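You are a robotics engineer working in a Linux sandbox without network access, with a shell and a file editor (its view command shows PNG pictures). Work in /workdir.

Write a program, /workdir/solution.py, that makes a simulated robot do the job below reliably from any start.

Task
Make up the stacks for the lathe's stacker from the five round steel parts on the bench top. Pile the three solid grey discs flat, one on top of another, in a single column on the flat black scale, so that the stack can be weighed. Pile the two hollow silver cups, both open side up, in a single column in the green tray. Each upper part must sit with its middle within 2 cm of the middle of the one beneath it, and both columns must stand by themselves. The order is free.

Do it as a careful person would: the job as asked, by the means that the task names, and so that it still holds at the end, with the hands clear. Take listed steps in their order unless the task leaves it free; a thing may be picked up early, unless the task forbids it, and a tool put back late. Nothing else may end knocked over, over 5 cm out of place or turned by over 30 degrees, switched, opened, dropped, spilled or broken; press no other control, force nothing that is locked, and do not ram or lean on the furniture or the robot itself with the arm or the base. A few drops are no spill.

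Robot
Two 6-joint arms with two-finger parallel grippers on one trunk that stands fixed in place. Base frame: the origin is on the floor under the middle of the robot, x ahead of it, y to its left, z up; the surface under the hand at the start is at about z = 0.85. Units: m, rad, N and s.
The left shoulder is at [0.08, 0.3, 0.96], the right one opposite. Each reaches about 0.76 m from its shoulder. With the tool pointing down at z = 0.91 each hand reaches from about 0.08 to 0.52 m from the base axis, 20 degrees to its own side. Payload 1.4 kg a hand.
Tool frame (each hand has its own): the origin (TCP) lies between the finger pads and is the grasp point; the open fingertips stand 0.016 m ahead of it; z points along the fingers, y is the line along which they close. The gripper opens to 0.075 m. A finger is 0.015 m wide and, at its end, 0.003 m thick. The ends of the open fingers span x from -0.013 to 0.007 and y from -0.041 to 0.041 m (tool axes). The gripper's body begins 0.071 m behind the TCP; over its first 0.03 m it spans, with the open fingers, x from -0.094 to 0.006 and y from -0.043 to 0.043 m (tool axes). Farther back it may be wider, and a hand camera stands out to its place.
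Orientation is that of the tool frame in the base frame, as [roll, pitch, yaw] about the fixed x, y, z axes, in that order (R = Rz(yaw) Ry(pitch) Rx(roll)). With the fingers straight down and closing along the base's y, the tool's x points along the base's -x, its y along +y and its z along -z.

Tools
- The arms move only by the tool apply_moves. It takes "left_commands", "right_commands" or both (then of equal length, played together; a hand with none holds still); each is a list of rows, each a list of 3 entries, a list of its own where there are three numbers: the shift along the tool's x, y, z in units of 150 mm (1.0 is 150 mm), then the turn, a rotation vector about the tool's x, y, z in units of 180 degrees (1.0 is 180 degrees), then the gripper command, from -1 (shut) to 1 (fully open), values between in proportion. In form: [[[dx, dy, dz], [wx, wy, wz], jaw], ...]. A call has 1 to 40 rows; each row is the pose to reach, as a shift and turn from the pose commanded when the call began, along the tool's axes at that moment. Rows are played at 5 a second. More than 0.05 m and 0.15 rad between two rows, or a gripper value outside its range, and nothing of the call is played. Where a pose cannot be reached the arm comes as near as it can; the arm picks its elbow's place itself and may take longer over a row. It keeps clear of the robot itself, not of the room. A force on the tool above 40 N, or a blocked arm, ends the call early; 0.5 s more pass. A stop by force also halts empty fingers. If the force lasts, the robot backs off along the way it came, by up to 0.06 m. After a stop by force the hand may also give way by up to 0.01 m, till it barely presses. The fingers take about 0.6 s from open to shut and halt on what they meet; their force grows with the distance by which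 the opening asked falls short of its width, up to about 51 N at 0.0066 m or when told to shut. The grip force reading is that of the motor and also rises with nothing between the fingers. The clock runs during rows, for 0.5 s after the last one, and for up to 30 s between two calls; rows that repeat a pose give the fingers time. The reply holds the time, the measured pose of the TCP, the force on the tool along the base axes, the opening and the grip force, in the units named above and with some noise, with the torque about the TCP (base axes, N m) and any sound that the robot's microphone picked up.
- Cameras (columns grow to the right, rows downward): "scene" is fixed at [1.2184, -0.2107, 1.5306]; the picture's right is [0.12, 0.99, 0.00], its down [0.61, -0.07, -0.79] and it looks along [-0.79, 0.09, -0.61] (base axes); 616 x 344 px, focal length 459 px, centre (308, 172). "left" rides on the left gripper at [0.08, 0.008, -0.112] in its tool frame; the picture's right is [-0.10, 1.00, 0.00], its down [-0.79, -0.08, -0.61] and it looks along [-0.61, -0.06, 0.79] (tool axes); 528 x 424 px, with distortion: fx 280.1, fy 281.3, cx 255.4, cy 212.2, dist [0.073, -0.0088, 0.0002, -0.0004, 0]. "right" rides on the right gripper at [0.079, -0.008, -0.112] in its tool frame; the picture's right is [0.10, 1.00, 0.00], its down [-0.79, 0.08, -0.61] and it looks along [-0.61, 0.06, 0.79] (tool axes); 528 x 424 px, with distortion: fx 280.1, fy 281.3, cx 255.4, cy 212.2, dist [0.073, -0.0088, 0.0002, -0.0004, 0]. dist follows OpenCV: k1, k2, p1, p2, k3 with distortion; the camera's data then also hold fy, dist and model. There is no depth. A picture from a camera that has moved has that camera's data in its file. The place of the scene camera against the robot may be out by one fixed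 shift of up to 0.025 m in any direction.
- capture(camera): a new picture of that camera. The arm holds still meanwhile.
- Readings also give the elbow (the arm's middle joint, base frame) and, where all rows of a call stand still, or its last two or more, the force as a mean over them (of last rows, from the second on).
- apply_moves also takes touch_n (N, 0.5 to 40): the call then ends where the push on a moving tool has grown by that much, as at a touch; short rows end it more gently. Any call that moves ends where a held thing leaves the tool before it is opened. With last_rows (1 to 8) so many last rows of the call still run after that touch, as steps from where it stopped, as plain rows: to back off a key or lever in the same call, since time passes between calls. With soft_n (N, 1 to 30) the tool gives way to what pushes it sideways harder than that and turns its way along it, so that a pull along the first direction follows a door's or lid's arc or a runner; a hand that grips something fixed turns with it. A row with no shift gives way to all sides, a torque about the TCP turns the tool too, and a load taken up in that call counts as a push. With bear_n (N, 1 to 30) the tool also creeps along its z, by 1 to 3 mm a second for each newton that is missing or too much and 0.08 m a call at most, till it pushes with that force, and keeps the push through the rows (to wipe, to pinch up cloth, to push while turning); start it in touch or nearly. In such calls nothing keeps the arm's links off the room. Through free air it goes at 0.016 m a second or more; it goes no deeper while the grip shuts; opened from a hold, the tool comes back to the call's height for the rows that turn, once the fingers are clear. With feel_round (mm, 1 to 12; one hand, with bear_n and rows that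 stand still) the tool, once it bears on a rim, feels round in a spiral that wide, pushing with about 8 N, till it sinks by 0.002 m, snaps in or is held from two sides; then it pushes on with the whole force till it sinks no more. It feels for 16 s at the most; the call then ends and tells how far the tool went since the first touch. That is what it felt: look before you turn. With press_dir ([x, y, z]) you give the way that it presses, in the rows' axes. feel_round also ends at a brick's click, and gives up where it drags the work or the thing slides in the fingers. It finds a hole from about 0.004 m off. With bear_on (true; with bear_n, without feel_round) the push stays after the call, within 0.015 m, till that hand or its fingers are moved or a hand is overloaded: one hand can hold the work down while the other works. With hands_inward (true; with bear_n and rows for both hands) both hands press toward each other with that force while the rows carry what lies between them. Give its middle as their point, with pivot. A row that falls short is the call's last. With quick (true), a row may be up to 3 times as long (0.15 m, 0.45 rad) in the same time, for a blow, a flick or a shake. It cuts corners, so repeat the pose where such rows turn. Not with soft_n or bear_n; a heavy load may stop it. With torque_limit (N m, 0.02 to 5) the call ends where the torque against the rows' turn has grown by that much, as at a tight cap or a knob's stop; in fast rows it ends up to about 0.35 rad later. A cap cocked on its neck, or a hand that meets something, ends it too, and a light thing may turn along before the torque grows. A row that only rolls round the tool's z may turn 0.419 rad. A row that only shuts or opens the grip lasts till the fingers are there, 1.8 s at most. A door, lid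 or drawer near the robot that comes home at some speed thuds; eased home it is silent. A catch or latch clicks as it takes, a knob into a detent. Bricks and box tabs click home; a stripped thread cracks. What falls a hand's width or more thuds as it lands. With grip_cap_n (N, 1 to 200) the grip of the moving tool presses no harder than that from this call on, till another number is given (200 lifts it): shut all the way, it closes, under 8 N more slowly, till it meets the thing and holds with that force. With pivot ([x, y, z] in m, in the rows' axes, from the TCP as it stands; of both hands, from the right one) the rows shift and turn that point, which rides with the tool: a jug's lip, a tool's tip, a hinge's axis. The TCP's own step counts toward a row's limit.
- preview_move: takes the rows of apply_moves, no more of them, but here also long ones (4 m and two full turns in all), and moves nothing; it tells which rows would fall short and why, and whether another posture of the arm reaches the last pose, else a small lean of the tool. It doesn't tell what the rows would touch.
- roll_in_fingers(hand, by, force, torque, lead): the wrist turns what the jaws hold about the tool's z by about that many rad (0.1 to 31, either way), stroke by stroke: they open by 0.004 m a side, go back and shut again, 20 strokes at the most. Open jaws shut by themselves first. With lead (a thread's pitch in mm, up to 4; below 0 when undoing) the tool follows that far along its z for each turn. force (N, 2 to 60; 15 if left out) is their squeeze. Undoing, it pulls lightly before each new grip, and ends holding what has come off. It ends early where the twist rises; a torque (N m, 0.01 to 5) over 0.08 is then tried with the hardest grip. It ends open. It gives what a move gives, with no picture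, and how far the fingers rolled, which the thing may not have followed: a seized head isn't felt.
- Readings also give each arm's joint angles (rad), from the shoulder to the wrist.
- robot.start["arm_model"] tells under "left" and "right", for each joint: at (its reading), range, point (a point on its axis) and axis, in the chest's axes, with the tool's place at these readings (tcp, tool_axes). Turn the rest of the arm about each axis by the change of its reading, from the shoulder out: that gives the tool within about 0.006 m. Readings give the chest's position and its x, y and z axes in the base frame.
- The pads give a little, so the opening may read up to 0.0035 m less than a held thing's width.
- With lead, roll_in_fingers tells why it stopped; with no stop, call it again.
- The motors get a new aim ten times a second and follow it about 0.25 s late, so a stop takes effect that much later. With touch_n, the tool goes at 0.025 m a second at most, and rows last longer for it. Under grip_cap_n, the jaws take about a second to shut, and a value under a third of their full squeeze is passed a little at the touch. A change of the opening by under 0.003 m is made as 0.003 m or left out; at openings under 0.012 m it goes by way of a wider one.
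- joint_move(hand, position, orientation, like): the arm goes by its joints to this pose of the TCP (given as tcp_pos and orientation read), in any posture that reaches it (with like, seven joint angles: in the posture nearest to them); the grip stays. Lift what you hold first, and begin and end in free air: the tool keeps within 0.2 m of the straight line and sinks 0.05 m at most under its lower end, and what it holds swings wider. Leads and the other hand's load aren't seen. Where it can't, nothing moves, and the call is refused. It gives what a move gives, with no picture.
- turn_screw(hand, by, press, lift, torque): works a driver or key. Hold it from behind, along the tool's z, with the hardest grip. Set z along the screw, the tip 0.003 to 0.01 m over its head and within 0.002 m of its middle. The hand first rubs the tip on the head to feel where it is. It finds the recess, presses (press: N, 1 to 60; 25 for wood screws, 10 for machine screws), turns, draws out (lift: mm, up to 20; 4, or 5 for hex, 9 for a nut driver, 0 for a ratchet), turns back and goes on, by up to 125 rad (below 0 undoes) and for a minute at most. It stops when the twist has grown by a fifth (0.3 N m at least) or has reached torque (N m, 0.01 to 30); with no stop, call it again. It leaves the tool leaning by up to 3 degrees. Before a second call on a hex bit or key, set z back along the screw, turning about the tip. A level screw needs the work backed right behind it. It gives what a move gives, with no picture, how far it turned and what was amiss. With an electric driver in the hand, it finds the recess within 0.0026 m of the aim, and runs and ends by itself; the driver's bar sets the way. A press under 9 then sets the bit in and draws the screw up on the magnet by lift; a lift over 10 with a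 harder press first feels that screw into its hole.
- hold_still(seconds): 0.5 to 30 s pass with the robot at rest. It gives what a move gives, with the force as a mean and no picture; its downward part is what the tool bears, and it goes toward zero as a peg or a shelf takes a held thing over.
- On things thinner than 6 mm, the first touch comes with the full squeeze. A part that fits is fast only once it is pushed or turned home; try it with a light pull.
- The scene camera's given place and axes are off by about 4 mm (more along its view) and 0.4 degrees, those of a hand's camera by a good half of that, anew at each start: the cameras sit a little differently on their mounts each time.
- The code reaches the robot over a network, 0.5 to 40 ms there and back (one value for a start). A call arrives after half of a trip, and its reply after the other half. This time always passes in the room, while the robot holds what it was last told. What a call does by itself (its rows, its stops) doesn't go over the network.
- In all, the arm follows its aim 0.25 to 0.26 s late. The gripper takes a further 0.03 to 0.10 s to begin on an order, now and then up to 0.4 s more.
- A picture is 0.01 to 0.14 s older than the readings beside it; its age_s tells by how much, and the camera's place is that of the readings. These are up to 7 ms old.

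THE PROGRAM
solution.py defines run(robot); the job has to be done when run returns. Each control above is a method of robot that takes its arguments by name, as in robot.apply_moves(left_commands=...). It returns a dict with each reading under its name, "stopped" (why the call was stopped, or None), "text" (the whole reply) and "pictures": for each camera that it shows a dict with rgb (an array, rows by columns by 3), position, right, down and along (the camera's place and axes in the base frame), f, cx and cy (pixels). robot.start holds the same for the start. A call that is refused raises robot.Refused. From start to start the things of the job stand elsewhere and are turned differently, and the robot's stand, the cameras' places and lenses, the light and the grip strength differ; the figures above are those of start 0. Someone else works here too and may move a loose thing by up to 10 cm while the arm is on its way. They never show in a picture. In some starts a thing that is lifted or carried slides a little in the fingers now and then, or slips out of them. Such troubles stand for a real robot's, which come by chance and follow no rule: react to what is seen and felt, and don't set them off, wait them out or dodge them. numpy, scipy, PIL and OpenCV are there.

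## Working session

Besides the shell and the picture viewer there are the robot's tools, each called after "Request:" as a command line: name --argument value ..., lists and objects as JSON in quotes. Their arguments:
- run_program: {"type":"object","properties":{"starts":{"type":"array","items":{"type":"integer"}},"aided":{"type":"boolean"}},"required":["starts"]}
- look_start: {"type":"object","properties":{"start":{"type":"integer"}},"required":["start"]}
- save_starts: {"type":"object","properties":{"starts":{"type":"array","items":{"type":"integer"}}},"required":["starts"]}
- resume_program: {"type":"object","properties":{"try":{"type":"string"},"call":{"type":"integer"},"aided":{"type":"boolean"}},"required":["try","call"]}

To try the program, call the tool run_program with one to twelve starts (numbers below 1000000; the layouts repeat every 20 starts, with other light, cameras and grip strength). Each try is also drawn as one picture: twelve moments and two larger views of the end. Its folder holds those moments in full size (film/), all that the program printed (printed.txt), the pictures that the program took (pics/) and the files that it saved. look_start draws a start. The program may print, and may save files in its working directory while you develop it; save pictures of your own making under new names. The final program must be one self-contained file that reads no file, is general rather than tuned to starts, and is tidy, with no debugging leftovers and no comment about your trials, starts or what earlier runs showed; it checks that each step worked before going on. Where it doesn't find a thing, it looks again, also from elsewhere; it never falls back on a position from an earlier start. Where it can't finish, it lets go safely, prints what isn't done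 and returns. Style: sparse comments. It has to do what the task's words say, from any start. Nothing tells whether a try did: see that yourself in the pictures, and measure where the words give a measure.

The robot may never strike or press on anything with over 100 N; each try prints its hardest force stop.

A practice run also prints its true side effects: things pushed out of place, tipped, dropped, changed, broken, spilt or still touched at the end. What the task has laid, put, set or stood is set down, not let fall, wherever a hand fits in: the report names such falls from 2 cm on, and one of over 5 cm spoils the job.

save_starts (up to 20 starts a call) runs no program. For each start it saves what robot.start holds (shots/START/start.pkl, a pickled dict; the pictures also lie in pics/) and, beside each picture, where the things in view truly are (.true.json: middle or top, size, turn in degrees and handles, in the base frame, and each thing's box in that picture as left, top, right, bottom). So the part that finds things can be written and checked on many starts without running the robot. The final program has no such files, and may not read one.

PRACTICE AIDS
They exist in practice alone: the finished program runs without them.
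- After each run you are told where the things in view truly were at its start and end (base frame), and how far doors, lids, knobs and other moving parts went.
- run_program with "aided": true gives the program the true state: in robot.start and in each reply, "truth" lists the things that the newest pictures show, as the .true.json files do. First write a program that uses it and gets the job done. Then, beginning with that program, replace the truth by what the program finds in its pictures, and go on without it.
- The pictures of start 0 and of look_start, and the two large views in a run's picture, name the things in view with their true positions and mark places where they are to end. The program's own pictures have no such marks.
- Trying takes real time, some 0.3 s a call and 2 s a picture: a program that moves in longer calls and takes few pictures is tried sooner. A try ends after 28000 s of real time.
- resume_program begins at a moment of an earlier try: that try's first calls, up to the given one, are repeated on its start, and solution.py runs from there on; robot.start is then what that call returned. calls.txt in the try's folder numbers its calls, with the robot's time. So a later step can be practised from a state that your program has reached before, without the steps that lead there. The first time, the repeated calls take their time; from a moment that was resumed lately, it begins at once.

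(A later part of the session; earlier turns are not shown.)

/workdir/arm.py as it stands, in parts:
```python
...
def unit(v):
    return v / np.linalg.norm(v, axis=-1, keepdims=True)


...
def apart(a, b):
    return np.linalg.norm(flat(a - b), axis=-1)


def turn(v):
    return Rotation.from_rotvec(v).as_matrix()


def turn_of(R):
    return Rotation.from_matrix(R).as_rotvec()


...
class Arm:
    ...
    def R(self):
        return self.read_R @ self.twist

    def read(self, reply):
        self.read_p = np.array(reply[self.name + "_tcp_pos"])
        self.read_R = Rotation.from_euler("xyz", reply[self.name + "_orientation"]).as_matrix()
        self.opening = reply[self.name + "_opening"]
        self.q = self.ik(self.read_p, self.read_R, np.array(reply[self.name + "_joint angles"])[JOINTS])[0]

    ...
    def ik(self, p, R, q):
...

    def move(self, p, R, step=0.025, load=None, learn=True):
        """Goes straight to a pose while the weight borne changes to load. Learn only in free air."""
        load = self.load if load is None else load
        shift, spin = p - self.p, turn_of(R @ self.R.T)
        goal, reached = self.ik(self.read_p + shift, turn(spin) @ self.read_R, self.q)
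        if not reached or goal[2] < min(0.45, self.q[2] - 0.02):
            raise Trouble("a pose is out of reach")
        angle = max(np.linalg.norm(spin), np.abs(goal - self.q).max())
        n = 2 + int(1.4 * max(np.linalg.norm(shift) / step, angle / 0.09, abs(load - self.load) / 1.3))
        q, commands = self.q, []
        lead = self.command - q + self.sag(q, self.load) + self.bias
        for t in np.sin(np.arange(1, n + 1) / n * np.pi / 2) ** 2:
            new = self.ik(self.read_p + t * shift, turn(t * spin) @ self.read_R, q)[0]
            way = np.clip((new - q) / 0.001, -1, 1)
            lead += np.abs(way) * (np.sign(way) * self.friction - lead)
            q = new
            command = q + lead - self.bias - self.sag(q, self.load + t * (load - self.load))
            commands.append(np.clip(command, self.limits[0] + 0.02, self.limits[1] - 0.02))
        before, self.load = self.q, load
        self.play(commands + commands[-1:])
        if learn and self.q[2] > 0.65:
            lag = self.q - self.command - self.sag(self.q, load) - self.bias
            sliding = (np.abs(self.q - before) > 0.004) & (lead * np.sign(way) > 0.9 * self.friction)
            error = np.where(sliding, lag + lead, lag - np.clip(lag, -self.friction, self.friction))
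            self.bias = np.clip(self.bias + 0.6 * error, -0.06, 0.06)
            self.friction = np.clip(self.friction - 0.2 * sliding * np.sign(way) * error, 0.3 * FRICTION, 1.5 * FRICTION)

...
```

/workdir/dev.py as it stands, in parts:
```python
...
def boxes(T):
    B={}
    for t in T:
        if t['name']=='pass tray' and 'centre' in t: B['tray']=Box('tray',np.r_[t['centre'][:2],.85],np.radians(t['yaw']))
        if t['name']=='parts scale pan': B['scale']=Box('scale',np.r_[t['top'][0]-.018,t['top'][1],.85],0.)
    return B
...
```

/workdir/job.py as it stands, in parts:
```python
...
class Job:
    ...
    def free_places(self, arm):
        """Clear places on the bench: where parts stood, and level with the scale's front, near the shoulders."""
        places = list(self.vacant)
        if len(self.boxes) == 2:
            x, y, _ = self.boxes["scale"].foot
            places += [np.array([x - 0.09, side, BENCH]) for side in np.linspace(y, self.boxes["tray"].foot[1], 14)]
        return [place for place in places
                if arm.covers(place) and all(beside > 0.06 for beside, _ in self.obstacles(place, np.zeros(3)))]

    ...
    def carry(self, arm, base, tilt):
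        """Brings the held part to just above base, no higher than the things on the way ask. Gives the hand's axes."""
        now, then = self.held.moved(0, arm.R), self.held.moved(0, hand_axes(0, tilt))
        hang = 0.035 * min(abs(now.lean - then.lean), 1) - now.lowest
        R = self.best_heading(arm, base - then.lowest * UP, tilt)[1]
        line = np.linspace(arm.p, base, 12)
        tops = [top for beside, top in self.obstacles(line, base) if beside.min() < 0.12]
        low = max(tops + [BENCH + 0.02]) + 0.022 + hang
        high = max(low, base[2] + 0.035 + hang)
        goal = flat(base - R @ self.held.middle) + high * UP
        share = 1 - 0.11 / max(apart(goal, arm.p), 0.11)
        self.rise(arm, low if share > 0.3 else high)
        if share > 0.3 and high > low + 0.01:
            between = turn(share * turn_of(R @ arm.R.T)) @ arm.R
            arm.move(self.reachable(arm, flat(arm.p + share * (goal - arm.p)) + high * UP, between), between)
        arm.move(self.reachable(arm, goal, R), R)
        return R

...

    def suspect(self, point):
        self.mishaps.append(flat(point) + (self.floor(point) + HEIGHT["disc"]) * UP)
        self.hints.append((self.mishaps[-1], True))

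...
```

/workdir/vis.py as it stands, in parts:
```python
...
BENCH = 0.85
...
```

```bash
cd /workdir; cat vis.py; cat build.py tracing.py
```

```text
from dataclasses import dataclass, replace

import cv2
import numpy as np
from arm import *

BENCH = 0.85
RADIUS = 0.03
HEIGHT = {"disc": 0.028, "cup": 0.027, "cup bottom": 0.027}
OTHER_FACE = {"disc": "disc", "cup": "cup bottom", "cup bottom": "cup"}
# Edges of a part: radius, depth below its top, and the arc that shows (degrees from the side facing the eye).
ARCS = {
    "disc": [(0.0298, 0.0012, -90, 90), (0.0286, 0.0, -80, 80), (0.0292, 0.0002, 80, 280), (0.0298, 0.0272, -90, 90)],
    "cup": [(0.0300, 0.0012, -90, 90), (0.0300, 0.0012, 80, 280), (0.0288, 0.0, -70, 70), (0.0256, 0.0, -70, 70),
            (0.0246, 0.0008, 55, 305), (0.0300, 0.0135, -70, 70), (0.0300, 0.0163, -80, 80),
            (0.0298, 0.0262, -90, 90), (0.0245, 0.0200, 130, 230)],
    "cup bottom": [(0.0298, 0.0012, -90, 90), (0.0286, 0.0, -80, 80), (0.0292, 0.0002, 80, 280),
                   (0.0300, 0.0107, -70, 70), (0.0300, 0.0135, -80, 80), (0.0298, 0.0262, -90, 90)],
}
ATTITUDES = [turn(2 * np.pi * i / n * UP) @ turn([0, lean, 0]) @ UP
             for lean, n in ((0, 1), (0.42, 6), (0.92, 8), (1.5, 10)) for i in range(n)]
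FAIR_MATCH = {"cup": 0.32, "disc": 0.4, "tray": 0.28, "scale": 0.35}
BOX = np.array([0.11, 0.085])
BOX_TOP = {"scale": 0.018, "tray": 0.055}
BOX_FLOOR = {"scale": 0.018, "tray": 0.004}


@dataclass(eq=False)
class Part:
    kind: str
    top: np.ndarray
    axis: np.ndarray
    score: float = 0.0

    @property
    def middle(self):
        return self.top - self.axis * HEIGHT[self.kind] / 2

    @property
    def lean(self):
        return np.arccos(np.clip(self.axis[2], -1, 1))

    @property
    def lowest(self):
        return self.middle[2] - HEIGHT[self.kind] / 2 * abs(self.axis[2]) - RADIUS * np.sin(self.lean)

    def moved(self, p, R):
        return Part(self.kind, p + R @ self.top, R @ self.axis, self.score)

    def reversed(self):
        return Part(OTHER_FACE[self.kind], 2 * self.middle - self.top, -self.axis, self.score)


@dataclass
class Box:
    kind: str
    foot: np.ndarray
    yaw: float
    score: float = 0.0

    def outside(self, points):
        """Signed distance from the outline, seen from above."""
        excess = np.abs(((points - self.foot) @ turn(self.yaw * UP))[..., :2]) - BOX
        return np.linalg.norm(np.maximum(excess, 0), axis=-1) + np.minimum(excess.max(-1), 0)


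def sample(image, uv):
    flat = uv.reshape(-1, 2).astype(np.float32)
    pad = -len(flat) % 1024
    grid = np.vstack([flat, np.zeros((pad, 2), np.float32)]).reshape(-1, 1024, 2)
    out = cv2.remap(image, grid, None, cv2.INTER_LINEAR)
    return out.reshape(len(flat) + pad, -1)[:len(flat)].reshape(uv.shape[:-1] + image.shape[2:])


class View:
    """A picture with its camera, which is turned by twist about pivot and then shifted."""

    def __init__(self, picture, shift=np.zeros(3), pivot=np.zeros(3), twist=np.eye(3)):
        self.rgb = picture["rgb"].astype(np.float32)
        self.eye = shift + pivot + twist @ (np.array(picture["position"]) - pivot)
        self.axes = twist @ turn(turn_of(np.array([picture["right"], picture["down"], picture["along"]]).T))
        self.focal = np.array([picture["f"], picture.get("fy", picture["f"])])
        self.centre = np.array([picture["cx"], picture["cy"]])
        self.dist = np.array(picture.get("dist", np.zeros(5)), float)
        self.clear = np.ones(self.rgb.shape[:2], np.float32)
        red, green, blue = np.moveaxis(cv2.GaussianBlur(self.rgb, (0, 0), 0.7), 2, 0)
        self.green = np.clip(((green - np.maximum(red, blue)) / (green + 10) - 0.06) / 0.14, 0, 1)
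        self.off_tray = 1 - cv2.erode(self.green, np.ones((7, 7), np.uint8))
        self.fields = {}

    def project(self, points):
        local = (points - self.eye) @ self.axes
        xy = local[..., :2] / np.maximum(local[..., 2:], 0.01)
        r2 = np.minimum((xy * xy).sum(-1, keepdims=True), 2.0)
        return xy * (1 + r2 * (self.dist[0] + r2 * self.dist[1])) * self.focal + self.centre

    def hide(self, points):
        hull = cv2.convexHull(self.project(points).round().astype(np.int32))
        cv2.fillConvexPoly(self.clear, hull, 0)
        cv2.polylines(self.clear, [hull], True, 0, 7)
        self.fields = {}

    def edges(self, kind, blur=None):
        """Edge direction as a double-angle vector: raw, or blurred and of length near 1 on a clear edge."""
        source = "green" if kind == "tray" else "rgb"
        if source not in self.fields:
            image = 80 * self.green if kind == "tray" else cv2.GaussianBlur(self.rgb, (0, 0), 0.7)
            gx, gy = (np.atleast_3d(cv2.Scharr(image, -1, *d)) / 32 for d in ((1, 0), (0, 1)))
            xx, yy, xy = (gx * gx).mean(2), (gy * gy).mean(2), (gx * gy).mean(2)
            noise = 4 * np.percentile(xx + yy, 35) + (100 if kind == "tray" else 4)
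            self.fields[source] = np.dstack([xx - yy, 2 * xy]) * (self.clear / noise)[..., None]
        raw = self.fields[source]
        if blur is None:
            return raw
        if (source, blur) not in self.fields:
            power = np.linalg.norm(raw, axis=2)
            shading = 1 + 4 * cv2.erode(power, np.ones((7, 7), np.uint8))
            field = raw / (np.sqrt(power + shading) * (np.sqrt(power) + np.sqrt(shading)))[..., None]
            self.fields[source, blur] = cv2.GaussianBlur(field, (0, 0), blur) if blur else field
        return self.fields[source, blur]

    def trace(self, points, tangents):
        uv = self.project(points)
        along = unit(self.project(points + 1e-3 * tangents) - uv + 1e-9)
        return uv, along[..., ::-1] * [1, -1]

    def match(self, kind, outline, blur=0.0):
        """How well edges bear the outline out. What is blanked, or may be behind the tray's wall, counts less."""
        uv, normal = self.trace(*outline)
        seen = sample(self.clear * self.off_tray if "cup" in kind else self.clear, uv)
        return (strength(self.edges(kind, blur), uv, normal) * seen).mean(-1) / (0.3 + 0.7 * seen.mean(-1))

    def fit(self, kind, shape, spread, widths=(3, 3, 2, 2, 1.5, 1, 1, 1)):
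        """Pulls the outline shape(x) onto the picture's edges; x starts at zero, with this prior spread."""
        x, spread = np.zeros(len(spread)), np.array(spread)
        for width in widths:
            uv, normal = self.trace(*shape(x))
            J = np.stack([((self.project(shape(x + 0.01 * d)[0]) - uv) * normal).sum(-1) * 100
                          for d in np.diag(spread)], -1)
            t = np.linspace(-2.5, 2.5, 21) * width
            raw = strength(self.edges(kind), uv[:, None] + t[:, None] * normal[:, None], normal[:, None])
            pull = np.maximum(raw, 0) * np.exp(-0.5 * (t / width) ** 2) + 1e-6
            miss = (pull * t).sum(1) / pull.sum(1)
            weight = pull.max(1) / (pull.max(1) + 2) / (1 + (miss / width) ** 2) / (0.5 + width) ** 2
            x += 1.4 * spread * np.linalg.solve(J.T @ (J * weight[:, None]) + np.eye(len(x)),
                                                J.T @ (weight * miss) - x / spread)
        return x, float(self.match(kind, shape(x)))


def strength(field, uv, normal):
    value = sample(field, uv)
    return (value[..., 0] * (normal[..., 0] ** 2 - normal[..., 1] ** 2)
            + value[..., 1] * 2 * normal[..., 0] * normal[..., 1])


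def part_outline(kind, tops, axis, eye, n):
    """Points and tangents along the edges that parts with these top middles show to the eye."""
    away = eye - tops
    away = away - (away @ axis)[..., None] * axis
    u = unit(away)[..., None, :]
    v = np.cross(axis, u)
    limb = np.arccos(np.minimum(RADIUS / np.linalg.norm(away, axis=-1), 0.9))[..., None, None]
    points, tangents = [], []
    for radius, depth, first, last in ARCS[kind]:
        quarter = limb if first < 0 and depth > 0.002 else np.full_like(limb, np.pi / 2)
        angle = np.linspace(first, last, n * (last - first) // 180)[:, None] / 90 * quarter
        points.append(radius * (np.cos(angle) * u + np.sin(angle) * v) - depth * axis)
        tangents.append(np.cos(angle) * v - np.sin(angle) * u)
    depth = np.linspace(0.004, 0.023, n // 3)[:, None]
    for side in (-1, 1):
        points.append(RADIUS * (np.cos(limb) * u + side * np.sin(limb) * v) - depth * axis)
        tangents.append(np.broadcast_to(axis, points[-1].shape))
    return tops[..., None, :] + np.concatenate(points, -2), np.concatenate(tangents, -2)


def box_outline(kind, feet, yaw, eye, n):
    points, tangents = [], []
    for side in range(4):
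        out, along, _ = turn((yaw + side * np.pi / 2) * UP).T
        facing = (eye - feet) @ out > BOX[side % 2]
        middle = feet + BOX[side % 2] * out + np.where(facing, 0.002, BOX_TOP[kind])[..., None] * UP
        points.append(middle[..., None, :] + np.linspace(-0.8, 0.8, n)[:, None] * BOX[1 - side % 2] * along)
        tangents.append(np.broadcast_to(along, points[-1].shape))
    return np.concatenate(points, -2), np.concatenate(tangents, -2)


def lattice(centre, reach, steps):
    lines = [np.linspace(-r, r, 2 * round(r / s) + 1) * (round(r / s) > 0) for r, s in zip(reach, steps)]
    return centre + np.stack(np.meshgrid(*lines), -1).reshape(-1, 3)


def peaks(points, scores, gap, count):
    scores = scores.copy()
    for _ in range(count):
        best = scores.argmax()
        yield best
        scores[np.linalg.norm(points - points[best], axis=1) < gap] = -1


def find_parts(view, kind, top, reach, axis=UP, lean=0.03, count=4):
    """Parts whose top lies within reach (x, y, z) of top, best first."""
    distance = np.linalg.norm(top - view.eye)
    pixel = distance / view.focal[0]
    step = max(0.0015, 2.2 * pixel, np.sqrt(reach[0] * reach[1]) / 70)
    tops = lattice(top, reach, (step, step, 0.05 * distance))
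    blur = round(0.55 * step / pixel, 1) if pixel < 0.0015 else 0.8
    scores = np.concatenate([view.match(kind, part_outline(kind, some, axis, view.eye, 8), blur)
                             for some in np.array_split(tops, len(tops) // 4000 + 1)])
    u = unit(np.cross(axis, [0.6, 0.8, 0.01]))
    tips = np.array([u, np.cross(axis, u)])
    found = []
    for guess in tops[list(peaks(tops, scores, max(0.008, 7 * step), count))]:
        x, score = view.fit(kind, lambda x: part_outline(kind, guess + x[:3], turn(x[3:] @ tips) @ axis, view.eye, 24),
                            [0.02, 0.02, min(0.01, reach[2]), lean, lean])
        part = Part(kind, guess + x[:3], turn(x[3:] @ tips) @ axis, score)
        # Seen edge-on, an outline matches any straight edge.
        edge_on = part.axis @ unit(view.eye - part.top) < min(0.25, axis @ unit(view.eye - top) - 0.15)
        if np.all(np.abs(part.top - top) < np.add(reach, 0.01)) and not edge_on:
            found.append(part)
    return distinct(found)


def distinct(parts):
    kept = []
    for part in sorted(parts, key=lambda part: -part.score):
        if all(np.linalg.norm(part.middle - other.middle) > 0.05 for other in kept):
            kept.append(part)
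    return kept


def refind(view, part, reach, lean=0.03, count=6):
    """The best match near the part, by whichever face the view shows."""
    if part.axis @ (view.eye - part.middle) < 0:
        seen = refind(view, part.reversed(), reach, lean, count)
        return seen and seen.reversed()
    return next(iter(find_parts(view, part.kind, part.top, np.ones(3) * reach, part.axis, lean, count)), None)


def spot(view, part, reach, lean=0.03):
    seen = refind(view, part, reach, lean)
    return seen if seen and seen.score > FAIR_MATCH[part.kind] else None


def hollowness(view, part):
    angle = np.linspace(0, 2 * np.pi, 16, endpoint=False)[:, None]
    u = unit(np.cross(part.axis, [0.6, 0.8, 0.01]))
    ring = np.cos(angle) * u + np.sin(angle) * np.cross(part.axis, u)
    grey = sample(view.rgb, view.project(part.top + np.vstack([r * ring for r in (0.008, 0.014, 0.02)]))).mean(-1)
    return grey.std() / (grey.mean() + 1)


def identify(view, part):
    """The part as the kind that it proves to be: a cup has a hollow in one face and a groove all round."""
    fits = [refind(view, replace(part, kind=kind), 0.025, 0.06) or replace(part, kind=kind) for kind in ARCS]
    plain, hollow, grooved = (view.match("cup", part_outline(fit.kind, fit.top, fit.axis, view.eye, 24)) for fit in fits)
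    if hollow > 0.73 * max(plain, grooved) and hollowness(view, fits[0]) > 0.08:
        return replace(part, kind="cup")
    return replace(part, kind="cup bottom").reversed() if grooved > 0.83 * plain else replace(part, kind="disc")


def evidence(view, part):
    """How well the view bears the part out. Square-on or edge-on, its arcs merge and match too easily."""
    seen = refind(view, part, 0.015, 0.01, 3)
    return seen.score * (0.6 + 0.4 * np.sin(2 * np.arccos(abs(seen.axis @ unit(view.eye - seen.middle))))) if seen else 0.0


def find_fallen(views, face, point):
    """Parts in any attitude around point that show in all the views, each as its best view gives it."""
    found = {}
    for index, view in enumerate(views):
        for axis in (axis for axis in ATTITUDES if axis @ unit(view.eye - point) > 0.15):
            top = flat(point) + (BENCH + 0.012 - Part(face, np.zeros(3), axis).lowest) * UP
            for part in find_parts(view, face, top, (0.12, 0.12, 0.02), axis, 0.2):
                if part.score > 0.35 and part.axis @ unit(view.eye - part.middle) > 0.25:
                    scores = [evidence(other, part) for other in views]
                    propped = min(abs(np.sin(2 * part.lean)), 0.6)
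                    aloft = max(abs(part.lowest - BENCH - 0.007) - 0.015, 0)
                    part.score = np.mean(scores) - propped / 6 - 3 * aloft
                    if part.score > 0.35 and scores[index] > max(scores) - 0.03:
                        found[part] = view
    kept = []
    for part in distinct(found):
        sight = unit(part.middle - found[part].eye)
        if all(np.linalg.norm(np.cross(sight, other.middle - part.middle)) > 0.04 for other in kept):
            kept.append(identify(found[part], part))
    return kept


def find_box(view, kind, foot, reach, yaws, trust=0.0):
    """The best match, less trust for each metre that it lies from foot."""
    pixel = np.linalg.norm(foot - view.eye) / view.focal[0]
    step = max(0.004, 4 * pixel)
    feet = lattice(foot, (*reach[:2], 0), (step, step, 1))
    blur = round(0.7 * step / pixel, 1)
    scores = np.array([view.match(kind, box_outline(kind, feet, yaw, view.eye, 6), blur) for yaw in yaws])
    found = []
    for best in peaks(feet, scores.max(0), 0.03, 10):
        guess, yaw = feet[best], yaws[scores[:, best].argmax()]
        x, score = view.fit(kind, lambda x: box_outline(kind, guess + x[:3], yaw + x[3], view.eye, 24),
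                            [0.02, 0.02, reach[2], 0.1], (5, 5, 4, 3, 2, 2, 1.5, 1))
        box = Box(kind, guess + x[:3], yaw + x[3], score)
        face = lattice(np.zeros(3), (0.08, 0.06, 0), (0.02, 0.02, 1)) @ turn(box.yaw * UP).T
        uv = view.project(box.foot + face + BOX_TOP[kind] * UP)
        seen = sample(view.clear, uv) > 0.5
        if seen.sum() > 8:
            colour = sample(view.rgb, uv[seen])
            if (np.mean(sample(view.green, uv[seen])) > 0.4 if kind == "tray"
                    else np.median(np.ptp(colour, axis=1) / (colour.max(1) + 20)) < 0.3):
                found.append(box)
    return max(found, key=lambda box: box.score - trust * apart(box.foot, foot), default=None)
import re,sys
src=[open(f).read() for f in('arm.py','vis.py','job.py')]
body=[re.sub(r'^(from|import) .*\n','',s,flags=re.M).strip('\n') for s in src]
head='''"""Stacks the two cups in the green tray and the three discs on the scale."""
from contextlib import suppress
from dataclasses import dataclass, replace

import cv2
import numpy as np
from scipy.spatial.transform import Rotation

'''
out=head+'\n\n\n'.join(body)+'\n'
if len(sys.argv)>1: out+=open('tracing.py').read()
open('solution.py','w').write(out)


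import pickle, traceback, time
_LOG = []
def _wrap(cls, name, fmt):
    f = getattr(cls, name)
    def g(self, *a, **k):
        r = f(self, *a, **k)
        t = fmt(self, r, *a, **k)
        if t: print(t)
        return r
    setattr(cls, name, g)
_r = lambda v, n=3: np.round(v, n).tolist()
_P = lambda p: p and f"{p.kind} {_r(p.top)} tilt {np.degrees(np.arccos(min(1, p.axis[2]))):.0f} s{p.score:.2f}"
_wrap(Arm, 'move', lambda s, r, p, R, *a, **k: f"     mv {s.name[0]} {_r(p)} err {_r((s.p-p)*1000, 0)} rot {np.degrees(np.linalg.norm(turn_of(R.T@s.R))):.0f} load {s.load} q2 {s.q[2]:.2f}")
_sp = spot
def spot(v, p, *a):
    r = _sp(v, p, *a); print(f"   spot {_P(r)} d {r and _r((r.top-p.top)*1000, 0)}"); return r
_ff = find_fallen
def find_fallen(*a):
    r = _ff(*a); print("  fallen", [_P(p) for p in r]); return r
_wrap(Job, 'loose_near', lambda s, r, arm, k, p, *a: f"  near {_r(p)} {a}: {_P(r)}")
_wrap(Job, 'survey', lambda s, r: f" survey {[(p.kind, _r(p.top[:2], 2), round(p.score, 2)) for p in s.loose]} {[(b.kind, _r(b.foot[:2]), round(b.score, 2)) for b in s.boxes.values()]}")
_wrap(Job, 'plan', lambda s, r, arm, p: f"  plan tilt {np.degrees(np.arctan2(-r[2,0], -r[2,2])):.0f} rel {np.degrees(np.arctan2(-p.axis@r[:,0], -p.axis@r[:,2])):.0f} swing {np.degrees(np.arctan2(-r[0,1], r[1,1])-arm.bearing(p.top)):.0f} clear {s.clearance(grip_point(p), r):.3f} twist {_r(np.degrees(turn_of(arm.twist)),1)} dz {arm.offset[2]:.3f} fr {_r(arm.friction/FRICTION,1)}")
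_wrap(Job, 'measure_base', lambda s, r, *a: f"   base {_r(r)} shift {_r(s.shift)}")
_wrap(Job, 'measure_grip', lambda s, r, *a: f"   grip {_r(s.held.top*1000, 0)} lean {np.degrees(r.lean):.0f}")
_wrap(Job, 'stack', lambda s, r, arm, p: f"STACKED {_P(s.columns[p.kind][-1])}")
_wrap(Job, 'carry', lambda s, r, arm, b, t: f"  carried to {_r(b)} tilt {np.degrees(t):.0f} swing {np.degrees(np.arctan2(-r[0,1], r[1,1])-arm.bearing(b)):.0f} lean {np.degrees(s.held.moved(0, r).lean):.0f}")
_fb = find_box
def find_box(view, kind, *a, **k):
    b = _fb(view, kind, *a, **k)
    if np.any(view.dist): print('   box', kind, b and (_r(b.foot), round(b.score, 2)))
    return b
_run = run
class _Robot:
    def __init__(s, robot): s.r = robot; s.start = robot.start; s.Refused = robot.Refused; s.n = 0
    def __getattr__(s, name):
        def f(**k):
            s.n += 1
            r = getattr(s.r, name)(**k)
            if name == 'capture':
                T = [t for t in r.get('truth', []) if t['name'] in ('steel billet', 'turned bearing cup')]
                print(f"    #{s.n} capture {k['camera']}", [(t['centre'], t['tilt']) for t in T if k['camera'] == 'scene' or (t['name'][0] == 's') == (k['camera'] == 'left')] if T else '')
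            elif r['stopped']: print(f"#{s.n} t={r['time']} STOP", r['stopped'])
            if name != 'capture': s.last = {k: v for k, v in r.items() if k not in ('truth', 'text', 'pictures')}
            else: _LOG.append((s.n, k['camera'], getattr(s, 'last', None), r))
            return r
        return f
def run(robot):
    import io, contextlib
    out = io.StringIO()
    try:
        with contextlib.redirect_stdout(out): _run(_Robot(robot))
    except Exception: out.write(traceback.format_exc())
    open('trace.txt', 'w').write(out.getvalue())
    pickle.dump((robot.start, _LOG), open('log.pkl', 'wb'))
    print('\n'.join(l[:150] for l in out.getvalue().split('\n') if l[:1] not in ' S' or 'Error' in l))
```

```bash
cd /workdir; grep -n "" runs/021_start27/trace.txt | sed -n 1,130p | cut -c1-220; cat runs/021_start27/printed.txt
```

```text
1:     mv r [0.488, -0.457, 0.975] err [-1.0, 0.0, -0.0] rot 0 load 0.0 q2 1.00
2:     mv r [0.487, -0.457, 0.99] err [-1.0, 0.0, -0.0] rot 0 load 0.0 q2 0.92
3:     mv r [0.24, -0.32, 1.04] err [-2.0, -1.0, 0.0] rot 0 load 0.0 q2 1.87
4:    #5 capture scene [([0.477, 0.169, 0.864], 0), ([0.662, 0.159, 0.864], 0), ([0.611, 0.281, 0.864], 0), ([0.459, -0.493, 0.867], 180), ([0.693, -0.206, 0.863], 0)]
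5: survey [('disc', [0.46, -0.51], 0.72), ('cup', [0.7, -0.22], 0.71), ('cup', [0.48, 0.15], 0.7), ('disc', [0.62, 0.26], 0.65), ('disc', [0.67, 0.14], 0.56)] [('scale', [0.541, 0.003], 0.78), ('tray', [0.491, -0.535], 0
6:     mv r [0.393, -0.472, 1.002] err [-2.0, -0.0, -0.0] rot 1 load 0.0 q2 1.31
7:    #7 capture right [([0.459, -0.493, 0.867], 180), ([0.693, -0.206, 0.863], 0)]
8:     mv r [0.388, -0.534, 1.002] err [1.0, 1.0, -0.0] rot 0 load 0.0 q2 1.08
9:    #9 capture right [([0.459, -0.493, 0.867], 180), ([0.693, -0.206, 0.863], 0)]
10:     mv r [0.44, -0.432, 1.002] err [0.0, 1.0, -0.0] rot 0 load 0.0 q2 1.07
11:    #11 capture right [([0.459, -0.493, 0.867], 180), ([0.693, -0.206, 0.863], 0)]
12:  fallen ['cup [0.455, -0.49, 0.843] tilt 177 s0.65']
13:  near [0.464, -0.509, 0.882] (True,): cup [0.455, -0.49, 0.843] tilt 177 s0.65
14:  plan tilt 13 rel -170 swing -51 clear 0.008 twist [0.0, 0.0, 0.0] dz 0.000 fr [0.8, 0.9, 1.0, 0.8, 0.9, 0.8]
15:     mv r [0.455, -0.488, 0.921] err [-1.0, 1.0, -1.0] rot 0 load 0.0 q2 1.22
16:    #13 capture right [([0.459, -0.493, 0.867], 180), ([0.693, -0.206, 0.863], 0)]
17:   spot cup [0.461, -0.492, 0.846] tilt 177 s0.72 d [5.0, -2.0, 3.0]
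18:     mv r [0.46, -0.491, 0.87] err [0.0, -2.0, 1.0] rot 0 load 0.0 q2 1.32
19:     mv r [0.461, -0.493, 0.888] err [-0.0, 0.0, -2.0] rot 0 load 2.8 q2 1.26
20:Trying again: the cup has to be laid flat first
21:     mv r [0.461, -0.493, 0.954] err [-1.0, 1.0, -5.0] rot 1 load 2.8 q2 1.00
22:     mv r [0.453, -0.37, 0.954] err [-1.0, -1.0, 2.0] rot 0 load 2.8 q2 1.27
23:  carried to [0.451, -0.37, 0.85] tilt 10 swing 0 lean 179
24:     mv r [0.453, -0.37, 0.891] err [-0.0, 1.0, 3.0] rot 0 load 2.8 q2 1.49
25:     mv r [0.453, -0.37, 0.891] err [-1.0, -1.0, -1.0] rot 0 load 2.8 q2 1.49
26:     mv r [0.453, -0.37, 0.878] err [1.0, 1.0, 1.0] rot 0 load 2.8 q2 1.51
27:     mv r [0.453, -0.369, 0.879] err [-4.0, 0.0, -9.0] rot 1 load 0.0 q2 1.53
28:     mv r [0.45, -0.369, 0.87] err [-0.0, 0.0, -0.0] rot 0 load -1.3 q2 1.53
29:     mv r [0.45, -0.369, 0.87] err [0.0, 0.0, 0.0] rot 0 load 0.0 q2 1.53
30:     mv r [0.451, -0.369, 0.912] err [2.0, -1.0, 2.0] rot 1 load 0.0 q2 1.41
31:     mv r [0.453, -0.37, 0.98] err [2.0, -0.0, 0.0] rot 0 load 0.0 q2 1.13
32:     mv r [0.372, -0.356, 0.998] err [1.0, 0.0, 1.0] rot 1 load 0.0 q2 1.62
33:    #29 capture right [([0.448, -0.37, 0.863], 180), ([0.693, -0.206, 0.863], 0)]
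34:     mv r [0.386, -0.416, 0.998] err [-2.0, 0.0, -1.0] rot 0 load 0.0 q2 1.45
35:    #31 capture right [([0.448, -0.37, 0.863], 180), ([0.693, -0.206, 0.863], 0)]
36:     mv r [0.406, -0.303, 0.998] err [1.0, 1.0, 1.0] rot 0 load 0.0 q2 1.44
37:    #33 capture right [([0.448, -0.37, 0.863], 180), ([0.693, -0.206, 0.863], 0)]
38:  fallen ['cup [0.437, -0.365, 0.845] tilt 177 s0.57']
39:  near [0.451, -0.37, 0.878] (True,): cup [0.437, -0.365, 0.845] tilt 177 s0.57
40:  plan tilt 51 rel -126 swing -9 clear 0.011 twist [0.0, 0.0, 0.0] dz 0.000 fr [0.5, 0.9, 0.5, 0.3, 0.8, 0.8]
41:     mv r [0.437, -0.366, 0.912] err [0.0, 1.0, -0.0] rot 0 load 0.0 q2 2.38
42:    #35 capture right [([0.448, -0.37, 0.863], 180), ([0.693, -0.206, 0.863], 0)]
43:   spot cup [0.448, -0.367, 0.838] tilt 177 s0.48 d [11.0, -2.0, -7.0]
44:     mv r [0.448, -0.369, 0.905] err [-2.0, 1.0, -3.0] rot 0 load 0.0 q2 2.37
45:     mv r [0.448, -0.369, 0.905] err [0.0, -0.0, 1.0] rot 1 load 0.0 q2 2.37
46:    #38 capture right [([0.448, -0.37, 0.863], 180), ([0.693, -0.206, 0.863], 0)]
47:   spot cup [0.448, -0.367, 0.839] tilt 177 s0.47 d [1.0, -0.0, 1.0]
48:     mv r [0.449, -0.368, 0.863] err [-0.0, -1.0, 1.0] rot 0 load 0.0 q2 2.44
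49:    #40 capture right [([0.448, -0.37, 0.863], 180), ([0.693, -0.206, 0.863], 0)]
50:   spot cup [0.451, -0.368, 0.838] tilt 177 s0.46 d [3.0, -1.0, -1.0]
51:     mv r [0.45, -0.368, 0.88] err [-3.0, 1.0, -2.0] rot 1 load 2.8 q2 2.42
52:Trying again: the cup has to be laid flat first
53:     mv r [0.447, -0.368, 0.989] err [-3.0, 0.0, -3.0] rot 1 load 2.8 q2 2.12
54:     mv r [0.403, -0.35, 0.989] err [1.0, 2.0, -2.0] rot 1 load 2.8 q2 1.42
55:  carried to [0.451, -0.368, 0.85] tilt -34 swing 90 lean 92
56:     mv r [0.453, -0.357, 0.899] err [-0.0, 1.0, 2.0] rot 1 load 2.8 q2 1.37
57:     mv r [0.453, -0.357, 0.886] err [1.0, 1.0, -1.0] rot 0 load 2.8 q2 1.40
58:     mv r [0.454, -0.356, 0.885] err [-0.0, 0.0, -1.0] rot 0 load 0.0 q2 1.40
59:     mv r [0.454, -0.355, 0.884] err [0.0, -0.0, -0.0] rot 0 load -1.3 q2 1.40
60:     mv r [0.454, -0.356, 0.884] err [0.0, -0.0, 0.0] rot 0 load 0.0 q2 1.39
61:     mv r [0.454, -0.356, 0.926] err [-1.0, -1.0, -2.0] rot 0 load 0.0 q2 1.31
62:     mv r [0.424, -0.353, 0.98] err [-0.0, -1.0, -2.0] rot 1 load 0.0 q2 1.33
63:  plan tilt -16 rel 74 swing -88 clear 0.010 twist [0.0, 0.0, 0.0] dz 0.000 fr [0.8, 1.1, 0.6, 0.6, 1.5, 1.0]
64:     mv r [0.433, -0.376, 0.948] err [-0.0, -86.0, -23.0] rot 169 load 0.0 q2 1.69
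65:     mv r [0.433, -0.376, 0.948] err [-4.0, -85.0, -22.0] rot 170 load 0.0 q2 1.68
66:     mv r [0.433, -0.376, 0.948] err [-1.0, -85.0, -22.0] rot 170 load 0.0 q2 1.68
67:    #59 capture right [([0.442, -0.36, 0.879], 90), ([0.693, -0.206, 0.863], 0)]
68:   spot cup [0.444, -0.363, 0.876] tilt 91 s0.50 d [-5.0, 18.0, -4.0]
69:     mv r [0.428, -0.357, 0.944] err [3.0, -85.0, -21.0] rot 167 load 0.0 q2 1.75
70:     mv r [0.428, -0.357, 0.944] err [1.0, -85.0, -20.0] rot 167 load 0.0 q2 1.75
71:     mv r [0.428, -0.357, 0.944] err [1.0, -87.0, -21.0] rot 167 load 0.0 q2 1.76
72:    #66 capture right [([0.442, -0.36, 0.879], 90), ([0.693, -0.206, 0.863], 0)]
73:   spot cup [0.443, -0.366, 0.875] tilt 92 s0.51 d [-1.0, -3.0, -1.0]
74:     mv r [0.427, -0.36, 0.944] err [2.0, -85.0, -20.0] rot 167 load 0.0 q2 1.75
75:     mv r [0.427, -0.36, 0.944] err [-1.0, -84.0, -22.0] rot 168 load 0.0 q2 1.76
76:     mv r [0.427, -0.36, 0.944] err [-1.0, -85.0, -21.0] rot 167 load 0.0 q2 1.77
77:    #73 capture right [([0.442, -0.36, 0.879], 90), ([0.693, -0.206, 0.863], 0)]
78:   spot cup [0.443, -0.366, 0.875] tilt 93 s0.53 d [0.0, 0.0, -0.0]
79:     mv r [0.428, -0.36, 0.943] err [0.0, -84.0, -22.0] rot 168 load 0.0 q2 1.76
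80:     mv r [0.428, -0.36, 0.943] err [-1.0, -84.0, -22.0] rot 167 load 0.0 q2 1.76
81:     mv r [0.428, -0.36, 0.943] err [2.0, -86.0, -21.0] rot 168 load 0.0 q2 1.75
82:    #80 capture right [([0.442, -0.36, 0.879], 90), ([0.693, -0.206, 0.863], 0)]
83:   spot cup [0.443, -0.366, 0.875] tilt 94 s0.54 d [-0.0, -0.0, -0.0]
84:     mv r [0.428, -0.36, 0.943] err [0.0, -85.0, -20.0] rot 167 load 0.0 q2 1.76
85:     mv r [0.428, -0.36, 0.943] err [1.0, -84.0, -21.0] rot 167 load 0.0 q2 1.75
86:     mv r [0.428, -0.36, 0.943] err [-0.0, -85.0, -20.0] rot 168 load 0.0 q2 1.76
87:    #87 capture right [([0.442, -0.36, 0.879], 90), ([0.693, -0.206, 0.863], 0)]
88:   spot cup [0.443, -0.365, 0.875] tilt 94 s0.53 d [-0.0, 1.0, -1.0]
89:Trying again: the hand does not get over the cup
90:     mv r [0.427, -0.445, 0.98] err [2.0, 0.0, 3.0] rot 0 load 0.0 q2 1.55
91:     mv r [0.372, -0.354, 0.998] err [-1.0, 1.0, 0.0] rot 0 load 0.0 q2 1.62
92:    #90 capture right [([0.442, -0.36, 0.879], 90), ([0.693, -0.206, 0.863], 0)]
93:     mv r [0.386, -0.415, 0.998] err [-0.0, 1.0, -2.0] rot 0 load 0.0 q2 1.45
94:    #92 capture right [([0.442, -0.36, 0.879], 90), ([0.693, -0.206, 0.863], 0)]
95:     mv r [0.406, -0.302, 0.998] err [-1.0, -0.0, -0.0] rot 0 load 0.0 q2 1.45
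96:    #94 capture right [([0.442, -0.36, 0.879], 90), ([0.693, -0.206, 0.863], 0)]
97:  fallen []
98:  near [0.451, -0.368, 0.878] (True,): None
99:     mv r [0.24, -0.32, 1.04] err [1.0, -0.0, 2.0] rot 1 load 0.0 q2 1.86
100:    #97 capture scene [([0.477, 0.169, 0.864], 0), ([0.662, 0.159, 0.864], 0), ([0.611, 0.281, 0.864], 0), ([0.442, -0.36, 0.879], 90), ([0.693, -0.206, 0.863], 0)]
101: survey [('cup', [0.7, -0.22], 0.72), ('disc', [0.48, 0.15], 0.7), ('disc', [0.62, 0.26], 0.65), ('disc', [0.67, 0.14], 0.55)] [('scale', [0.541, 0.003], 0.78), ('tray', [0.506, -0.536], 0.74)]
102:     mv r [0.618, -0.232, 0.997] err [1.0, -0.0, -1.0] rot 0 load 0.0 q2 0.74
103:    #99 capture right [([0.442, -0.36, 0.879], 90), ([0.693, -0.206, 0.863], 0)]
104:  near [0.697, -0.222, 0.877] (False,): cup [0.682, -0.208, 0.877] tilt 0 s0.49
105:  plan tilt 46 rel 46 swing 0 clear 0.016 twist [0.5, -3.0, -0.4] dz 0.000 fr [0.6, 0.6, 0.3, 0.3, 1.0, 0.7]
106:     mv r [0.682, -0.208, 0.916] err [-1.0, -1.0, 1.0] rot 0 load 0.0 q2 0.70
107:    #101 capture right [([0.442, -0.36, 0.879], 90), ([0.693, -0.206, 0.863], 0)]
108:   spot cup [0.697, -0.204, 0.867] tilt 1 s0.54 d [15.0, 3.0, -10.0]
109:  plan tilt 50 rel 50 swing 0 clear 0.016 twist [1.1, -3.9, -1.1] dz 0.009 fr [0.7, 0.8, 0.7, 0.3, 1.0, 0.7]
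110:     mv r [0.698, -0.205, 0.916] err [0.0, -0.0, 1.0] rot 0 load 0.0 q2 0.68
111:    #103 capture right [([0.442, -0.36, 0.879], 90), ([0.693, -0.206, 0.863], 0)]
112:   spot cup [0.698, -0.207, 0.877] tilt 1 s0.55 d [0.0, -2.0, -0.0]
113:     mv r [0.698, -0.208, 0.874] err [-1.0, 1.0, 1.0] rot 0 load 0.0 q2 0.85
114:    #105 capture right [([0.442, -0.36, 0.879], 90), ([0.693, -0.206, 0.863], 0)]
115:   spot cup [0.688, -0.209, 0.88] tilt 3 s0.42 d [-11.0, -1.0, 3.0]
116:     mv r [0.688, -0.209, 0.874] err [-1.0, 2.0, -5.0] rot 0 load 0.0 q2 0.96
117:    #107 capture right [([0.442, -0.36, 0.879], 90), ([0.693, -0.206, 0.863], 0)]
118:   spot cup [0.687, -0.205, 0.876] tilt 2 s0.48 d [-1.0, 4.0, -1.0]
119:     mv r [0.686, -0.208, 0.887] err [-3.0, -0.0, -9.0] rot 1 load 2.8 q2 0.90
120:     mv r [0.679, -0.209, 0.949] err [-3.0, -1.0, -15.0] rot 2 load 2.8 q2 0.68
121:     mv r [0.491, -0.521, 0.949] err [3.0, 1.0, 8.0] rot 1 load 2.8 q2 1.03
122:  carried to [0.49, -0.522, 0.854] tilt 51 swing -75 lean 0
123:    #112 capture right [([0.442, -0.36, 0.879], 90), ([0.489, -0.529, 0.945], 6)]
124:   spot cup [0.49, -0.522, 0.963] tilt 1 s0.45 d [-4.0, -2.0, -0.0]
125:   grip [-7.0, -3.0, -2.0] lean 1
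126:   box tray ([0.483, -0.524, 0.854], 0.27)
127:Trying again: the tray is not where it stood
128:     mv r [0.433, -0.352, 0.948] err [-3.0, -0.0, -2.0] rot 1 load 2.8 q2 2.22
129:  carried to [0.435, -0.356, 0.85] tilt 50 swing 0 lean 1
130:     mv r [0.433, -0.352, 0.887] err [31.0, -6.0, 40.0] rot 10 load 2.8 q2 2.34
Trying again: the cup has to be laid flat first
Trying again: the cup has to be laid flat first
Trying again: the hand does not get over the cup
Trying again: the tray is not where it stood
Not done: 1 cup(s) not stacked on the tray
```

```bash
cd /workdir; python - <<'E'
import pickle,numpy as np
s=pickle.load(open('shots/0/start.pkl','rb'))
print(np.round(s['arm_model']['right']['range'],2))
E
grep -n "" runs/021_start27/trace.txt | sed -n 130,150p | cut -c1-200; cat /tmp/p2.py | head -50
```

```text
[[-2.58  3.02]
 [-1.54  2.06]
 [ 0.    0.  ]
 [ 0.03  3.05]
 [-1.54  1.54]
 [ 0.03  3.11]
 [-2.06  2.06]]
130:     mv r [0.433, -0.352, 0.887] err [31.0, -6.0, 40.0] rot 10 load 2.8 q2 2.34
131:     mv r [0.464, -0.358, 0.917] err [8.0, -1.0, 12.0] rot 3 load 2.8 q2 2.36
132:     mv r [0.472, -0.358, 0.98] err [2.0, 0.0, 6.0] rot 1 load 0.0 q2 2.23
133:     mv r [0.385, -0.347, 0.998] err [2.0, -3.0, -2.0] rot 1 load 0.0 q2 1.49
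134:    #119 capture right [([0.461, 0.716, 0.013], 180), ([0.469, -0.389, 0.863], 0)]
135:  near [0.464, -0.358, 0.878] (True,): cup [0.466, -0.389, 0.891] tilt 0 s0.54
136:  plan tilt 22 rel 22 swing -75 clear 0.015 twist [1.1, -5.9, -1.4] dz 0.008 fr [0.7, 1.0, 1.2, 0.6, 0.8, 0.7]
137:     mv r [0.466, -0.389, 0.93] err [0.0, 1.0, -0.0] rot 0 load 0.0 q2 1.37
138:    #121 capture right [([0.461, 0.716, 0.013], 180), ([0.469, -0.389, 0.863], 0)]
139:   spot cup [0.466, -0.391, 0.882] tilt 4 s0.60 d [0.0, -2.0, -9.0]
140:     mv r [0.467, -0.39, 0.874] err [-2.0, 1.0, -1.0] rot 1 load 0.0 q2 1.51
141:    #123 capture right [([0.461, 0.716, 0.013], 180), ([0.469, -0.389, 0.863], 0)]
142:   spot cup [0.47, -0.385, 0.877] tilt 4 s0.56 d [3.0, 4.0, 0.0]
143:     mv r [0.47, -0.385, 0.874] err [-0.0, -0.0, -0.0] rot 0 load 0.0 q2 1.46
144:    #125 capture right [([0.461, 0.716, 0.013], 180), ([0.469, -0.389, 0.863], 0)]
145:   spot cup [0.47, -0.385, 0.878] tilt 2 s0.55 d [0.0, 0.0, 1.0]
146:     mv r [0.47, -0.386, 0.89] err [-1.0, 0.0, -2.0] rot 0 load 2.8 q2 1.42
147:     mv r [0.468, -0.386, 0.951] err [-1.0, 1.0, -5.0] rot 0 load 2.8 q2 1.21
148:     mv r [0.491, -0.522, 0.951] err [-2.0, 2.0, 2.0] rot 0 load 2.8 q2 0.95
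149:  carried to [0.49, -0.522, 0.854] tilt 21 swing 0 lean 0
150:    #130 capture right [([0.461, 0.716, 0.013], 180), ([0.488, -0.526, 0.943], 5)]
import sys,pickle,json,time; sys.path.insert(0,'/workdir')
from job import *
import dev
class Rb: 
    Refused=Exception
rng=np.random.default_rng(0); D=np.degrees
for S in [0,3,14,16]:
    rb=Rb(); rb.start=pickle.load(open(f'shots/{S}/start.pkl','rb')); T=json.load(open(f'shots/{S}/pics/000_scene.true.json'))['things']
    J=Job(rb); J.boxes={k:Box(k,b.foot,b.yaw) for k,b in dev.boxes(T).items()}; arm=J.arms['right']
    if len(J.boxes)<2: continue
    P=[Part(k,top,UP) for k,top,_ in dev.parts(T)]; cups=sorted([p for p in P if p.kind=='cup'],key=lambda p:p.top[0])
    J.loose=[p for p in P if p is not cups[0]]; J.vacant=[flat(cups[0].top)+BENCH*UP]
    tray=J.boxes['tray']; mode=S%3
    if mode==0: at=tray.foot+turn(tray.yaw*UP)@np.r_[rng.uniform(-.06,.06),rng.uniform(-.04,.04),.004]
    else: at=flat(cups[0].top)*.7+flat(tray.foot)*.3+BENCH*UP; at=at if tray.outside(at)>.04 else J.vacant[0]
    part=Part('cup',at,-UP)
    if mode==2: a=turn(rng.uniform(0,6.28)*UP)[0]; part=Part('cup',at+.03*UP+.0135*a,a)
    txt=f"{S} {['tray','bench','side'][mode]} r{apart(at,arm.points[0]):.2f}:"; t0=time.time()
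    for i in range(4):
        try: R=J.plan(arm,part)
        except Trouble as e: txt+=str(e); break
        p=grip_point(part); J.held=Part('cup',(part.top-p)@R*[1,0,1],unit(part.axis@R*[1,0,1]))
        pts=p+HAND_POINTS@R.T; txt+=str([(round(float(b[pts[:,2]<t].min()),3),round(t,3)) for b,t in J.obstacles(pts,p) if (pts[:,2]<t).any() and b[pts[:,2]<t].min()<.01])
        txt+=f" grasp t{D(np.arctan2(-R[2,0],-R[2,2])):.0f} s{D(np.arctan2(-R[0,1],R[1,1])-arm.bearing(p)):.0f} c{J.clearance(p,R)*1000:.0f} rel{D(level_tilt(J.held)[0]):.0f}"
        if np.ptp(level_tilt(J.held))<.1: txt+=' DONE'; break
        arm.read_p=p; arm.load=3; got={}
        J.carry=lambda a,b,t: got.update(t=t) or J.best_heading(a,b-J.held.moved(0,hand_axes(0,t)).lowest*UP,t)[1]
        J.set_down=lambda a,b,R: got.update(b=b,R=R)
        J.put_back(arm); arm.load=0; R=got['R']; h=J.held.moved(0,R); b=got['b']
        txt+=f" > t{D(got['t']):.0f} s{D(np.arctan2(-R[0,1],R[1,1])-arm.bearing(b)):.0f} c{J.clearance(b-h.lowest*UP,R)*1000:.0f} lean{D(h.lean):.0f} |"
        q=round(2*h.lean/np.pi); a=[UP,unit(flat(h.axis)),-UP][q]; part=Part('cup',b+[.027*UP,.03*UP+.0135*a,0*UP][q],a)
    print(txt,f'{time.time()-t0:.0f}s',flush=True)
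```

```bash
cd /workdir; python - <<'E'
import re
def sub(f,a,b):
    s=open(f).read(); assert s.count(a)==1,(f,a,s.count(a)); open(f,'w').write(s.replace(a,b))
sub('arm.py','''    def move(self, p, R, step=0.025, load=None, learn=True):''','''    def spin_to(self, p, R):
        """The turn that leads to a pose, the way round that the wrist can go."""
        spin = turn_of(R @ self.R.T)
        roll = self.ik(p - self.offset, R @ self.twist.T, self.q)[0][5]
        return spin - 2 * np.pi * unit(spin) if abs(roll) > np.pi and np.linalg.norm(spin) > 2 else spin

    def move(self, p, R, step=0.025, load=None, learn=True):''')
sub('arm.py','shift, spin = p - self.p, turn_of(R @ self.R.T)','shift, spin = p - self.p, self.spin_to(p, R)')
sub('job.py','between = turn(share * turn_of(R @ arm.R.T)) @ arm.R','between = turn(share * arm.spin_to(goal, R)) @ arm.R')
sub('vis.py','"tray": 0.28','"tray": 0.22')
sub('job.py','''        places = list(self.vacant)
        if len(self.boxes) == 2:
            x, y, _ = self.boxes["scale"].foot
            places += [np.array([x - 0.09, side, BENCH]) for side in np.linspace(y, self.boxes["tray"].foot[1], 14)]
        return''','''        places = list(self.vacant)
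        if len(self.boxes) == 2:
            x, y, _ = self.boxes["scale"].foot
            row = np.linspace([x - 0.09, y, BENCH], [x - 0.09, self.boxes["tray"].foot[1], BENCH], 14)
            places += [place for place in row if all(apart(place, other) > 0.09 for other in self.mishaps)]
        return''')
sub('job.py','''    def suspect(self, point):
''','''    def suspect(self, point):
        self.vacant = [place for place in self.vacant if apart(place, point) > 0.09]
''')
E
python build.py dev; python -c "import solution"
```

```text
(no output)
```

Request:
resume_program --try "016_start27" --call 25 --aided true

```text
start 27: the program ran to its end; ended at 2587 s after 587 calls; force stops 1, the hardest at 40 N; side effects: cup c2 tipped; picture: runs/022_start27/film.png
truly, at the start (base frame, m): steel billet middle [0.477, 0.169, 0.864], turned 89.0 degrees; parts scale pan top [0.548, 0.02, 0.868], turned -90.0 degrees; steel billet middle [0.662, 0.159, 0.864], turned 76.0 degrees; steel billet middle [0.611, 0.281, 0.864], turned -68.0 degrees; turned bearing cup middle [0.511, -0.136, 0.863], turned 37.0 degrees; pass tray top [0.489, -0.518, 0.854], turned 173.0 degrees; turned bearing cup middle [0.693, -0.206, 0.863], turned 95.0 degrees; pass tray middle [0.489, -0.518, 0.877], turned 173.0 degrees; parts scale tare button middle [0.444, -0.035, 0.869], slid to -0.0 (shut 0.0, open 0.002); parts scale middle [0.53, 0.02, 0.859], turned -90.0 degrees; left bench drawer middle [0.582, -0.524, 0.713], slid to 0.0 (shut 0.0, open 0.38)
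truly, at the end (base frame, m): steel billet middle [0.532, 0.018, 0.882], turned 76.0 degrees; parts scale pan top [0.548, 0.02, 0.868], turned -90.0 degrees; steel billet middle [0.531, 0.018, 0.91], turned -98.0 degrees; steel billet middle [0.529, 0.018, 0.938], turned 57.0 degrees; turned bearing cup middle [0.471, -0.549, 0.867], turned -1.0 degrees; pass tray top [0.489, -0.518, 0.854], turned 173.0 degrees; turned bearing cup middle [0.447, -0.364, 0.88], turned 172.0 degrees; pass tray middle [0.489, -0.518, 0.877], turned 173.0 degrees; parts scale tare button middle [0.444, -0.035, 0.869], slid to -0.0 (shut 0.0, open 0.002)
truly, parts that move: parts scale tare button slides from 0 (shut) to 2 (open) mm: -0 at the start, -0 to -0 on the way, -0 at the end; left bench drawer slides from 0 (shut) to 380 (open) mm: 0 at the start, 0 to 0 on the way, 0 at the end
Trying again: the cup has to be laid flat first
Trying again: the cup has to be laid flat first
#55 t=239.1 STOP stopped in row 30 (right hand): the force on the tool passed its limit at 40 N (the readings are from after the stop); the commanded 
Trying again: stopped in row 30 (right hand): the force on the tool passed its limit at 40 N (the readings are from after the stop); the commanded pos
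Trying again: a pose is out of reach
Trying again: the cup is not where it was
Trying again: a pose is out of reach
Trying again: a pose is out of reach
Trying again: a pose is out of reach
Trying again: the cup is not where it was
Not done: 1 cup(s) not stacked on the tray
```

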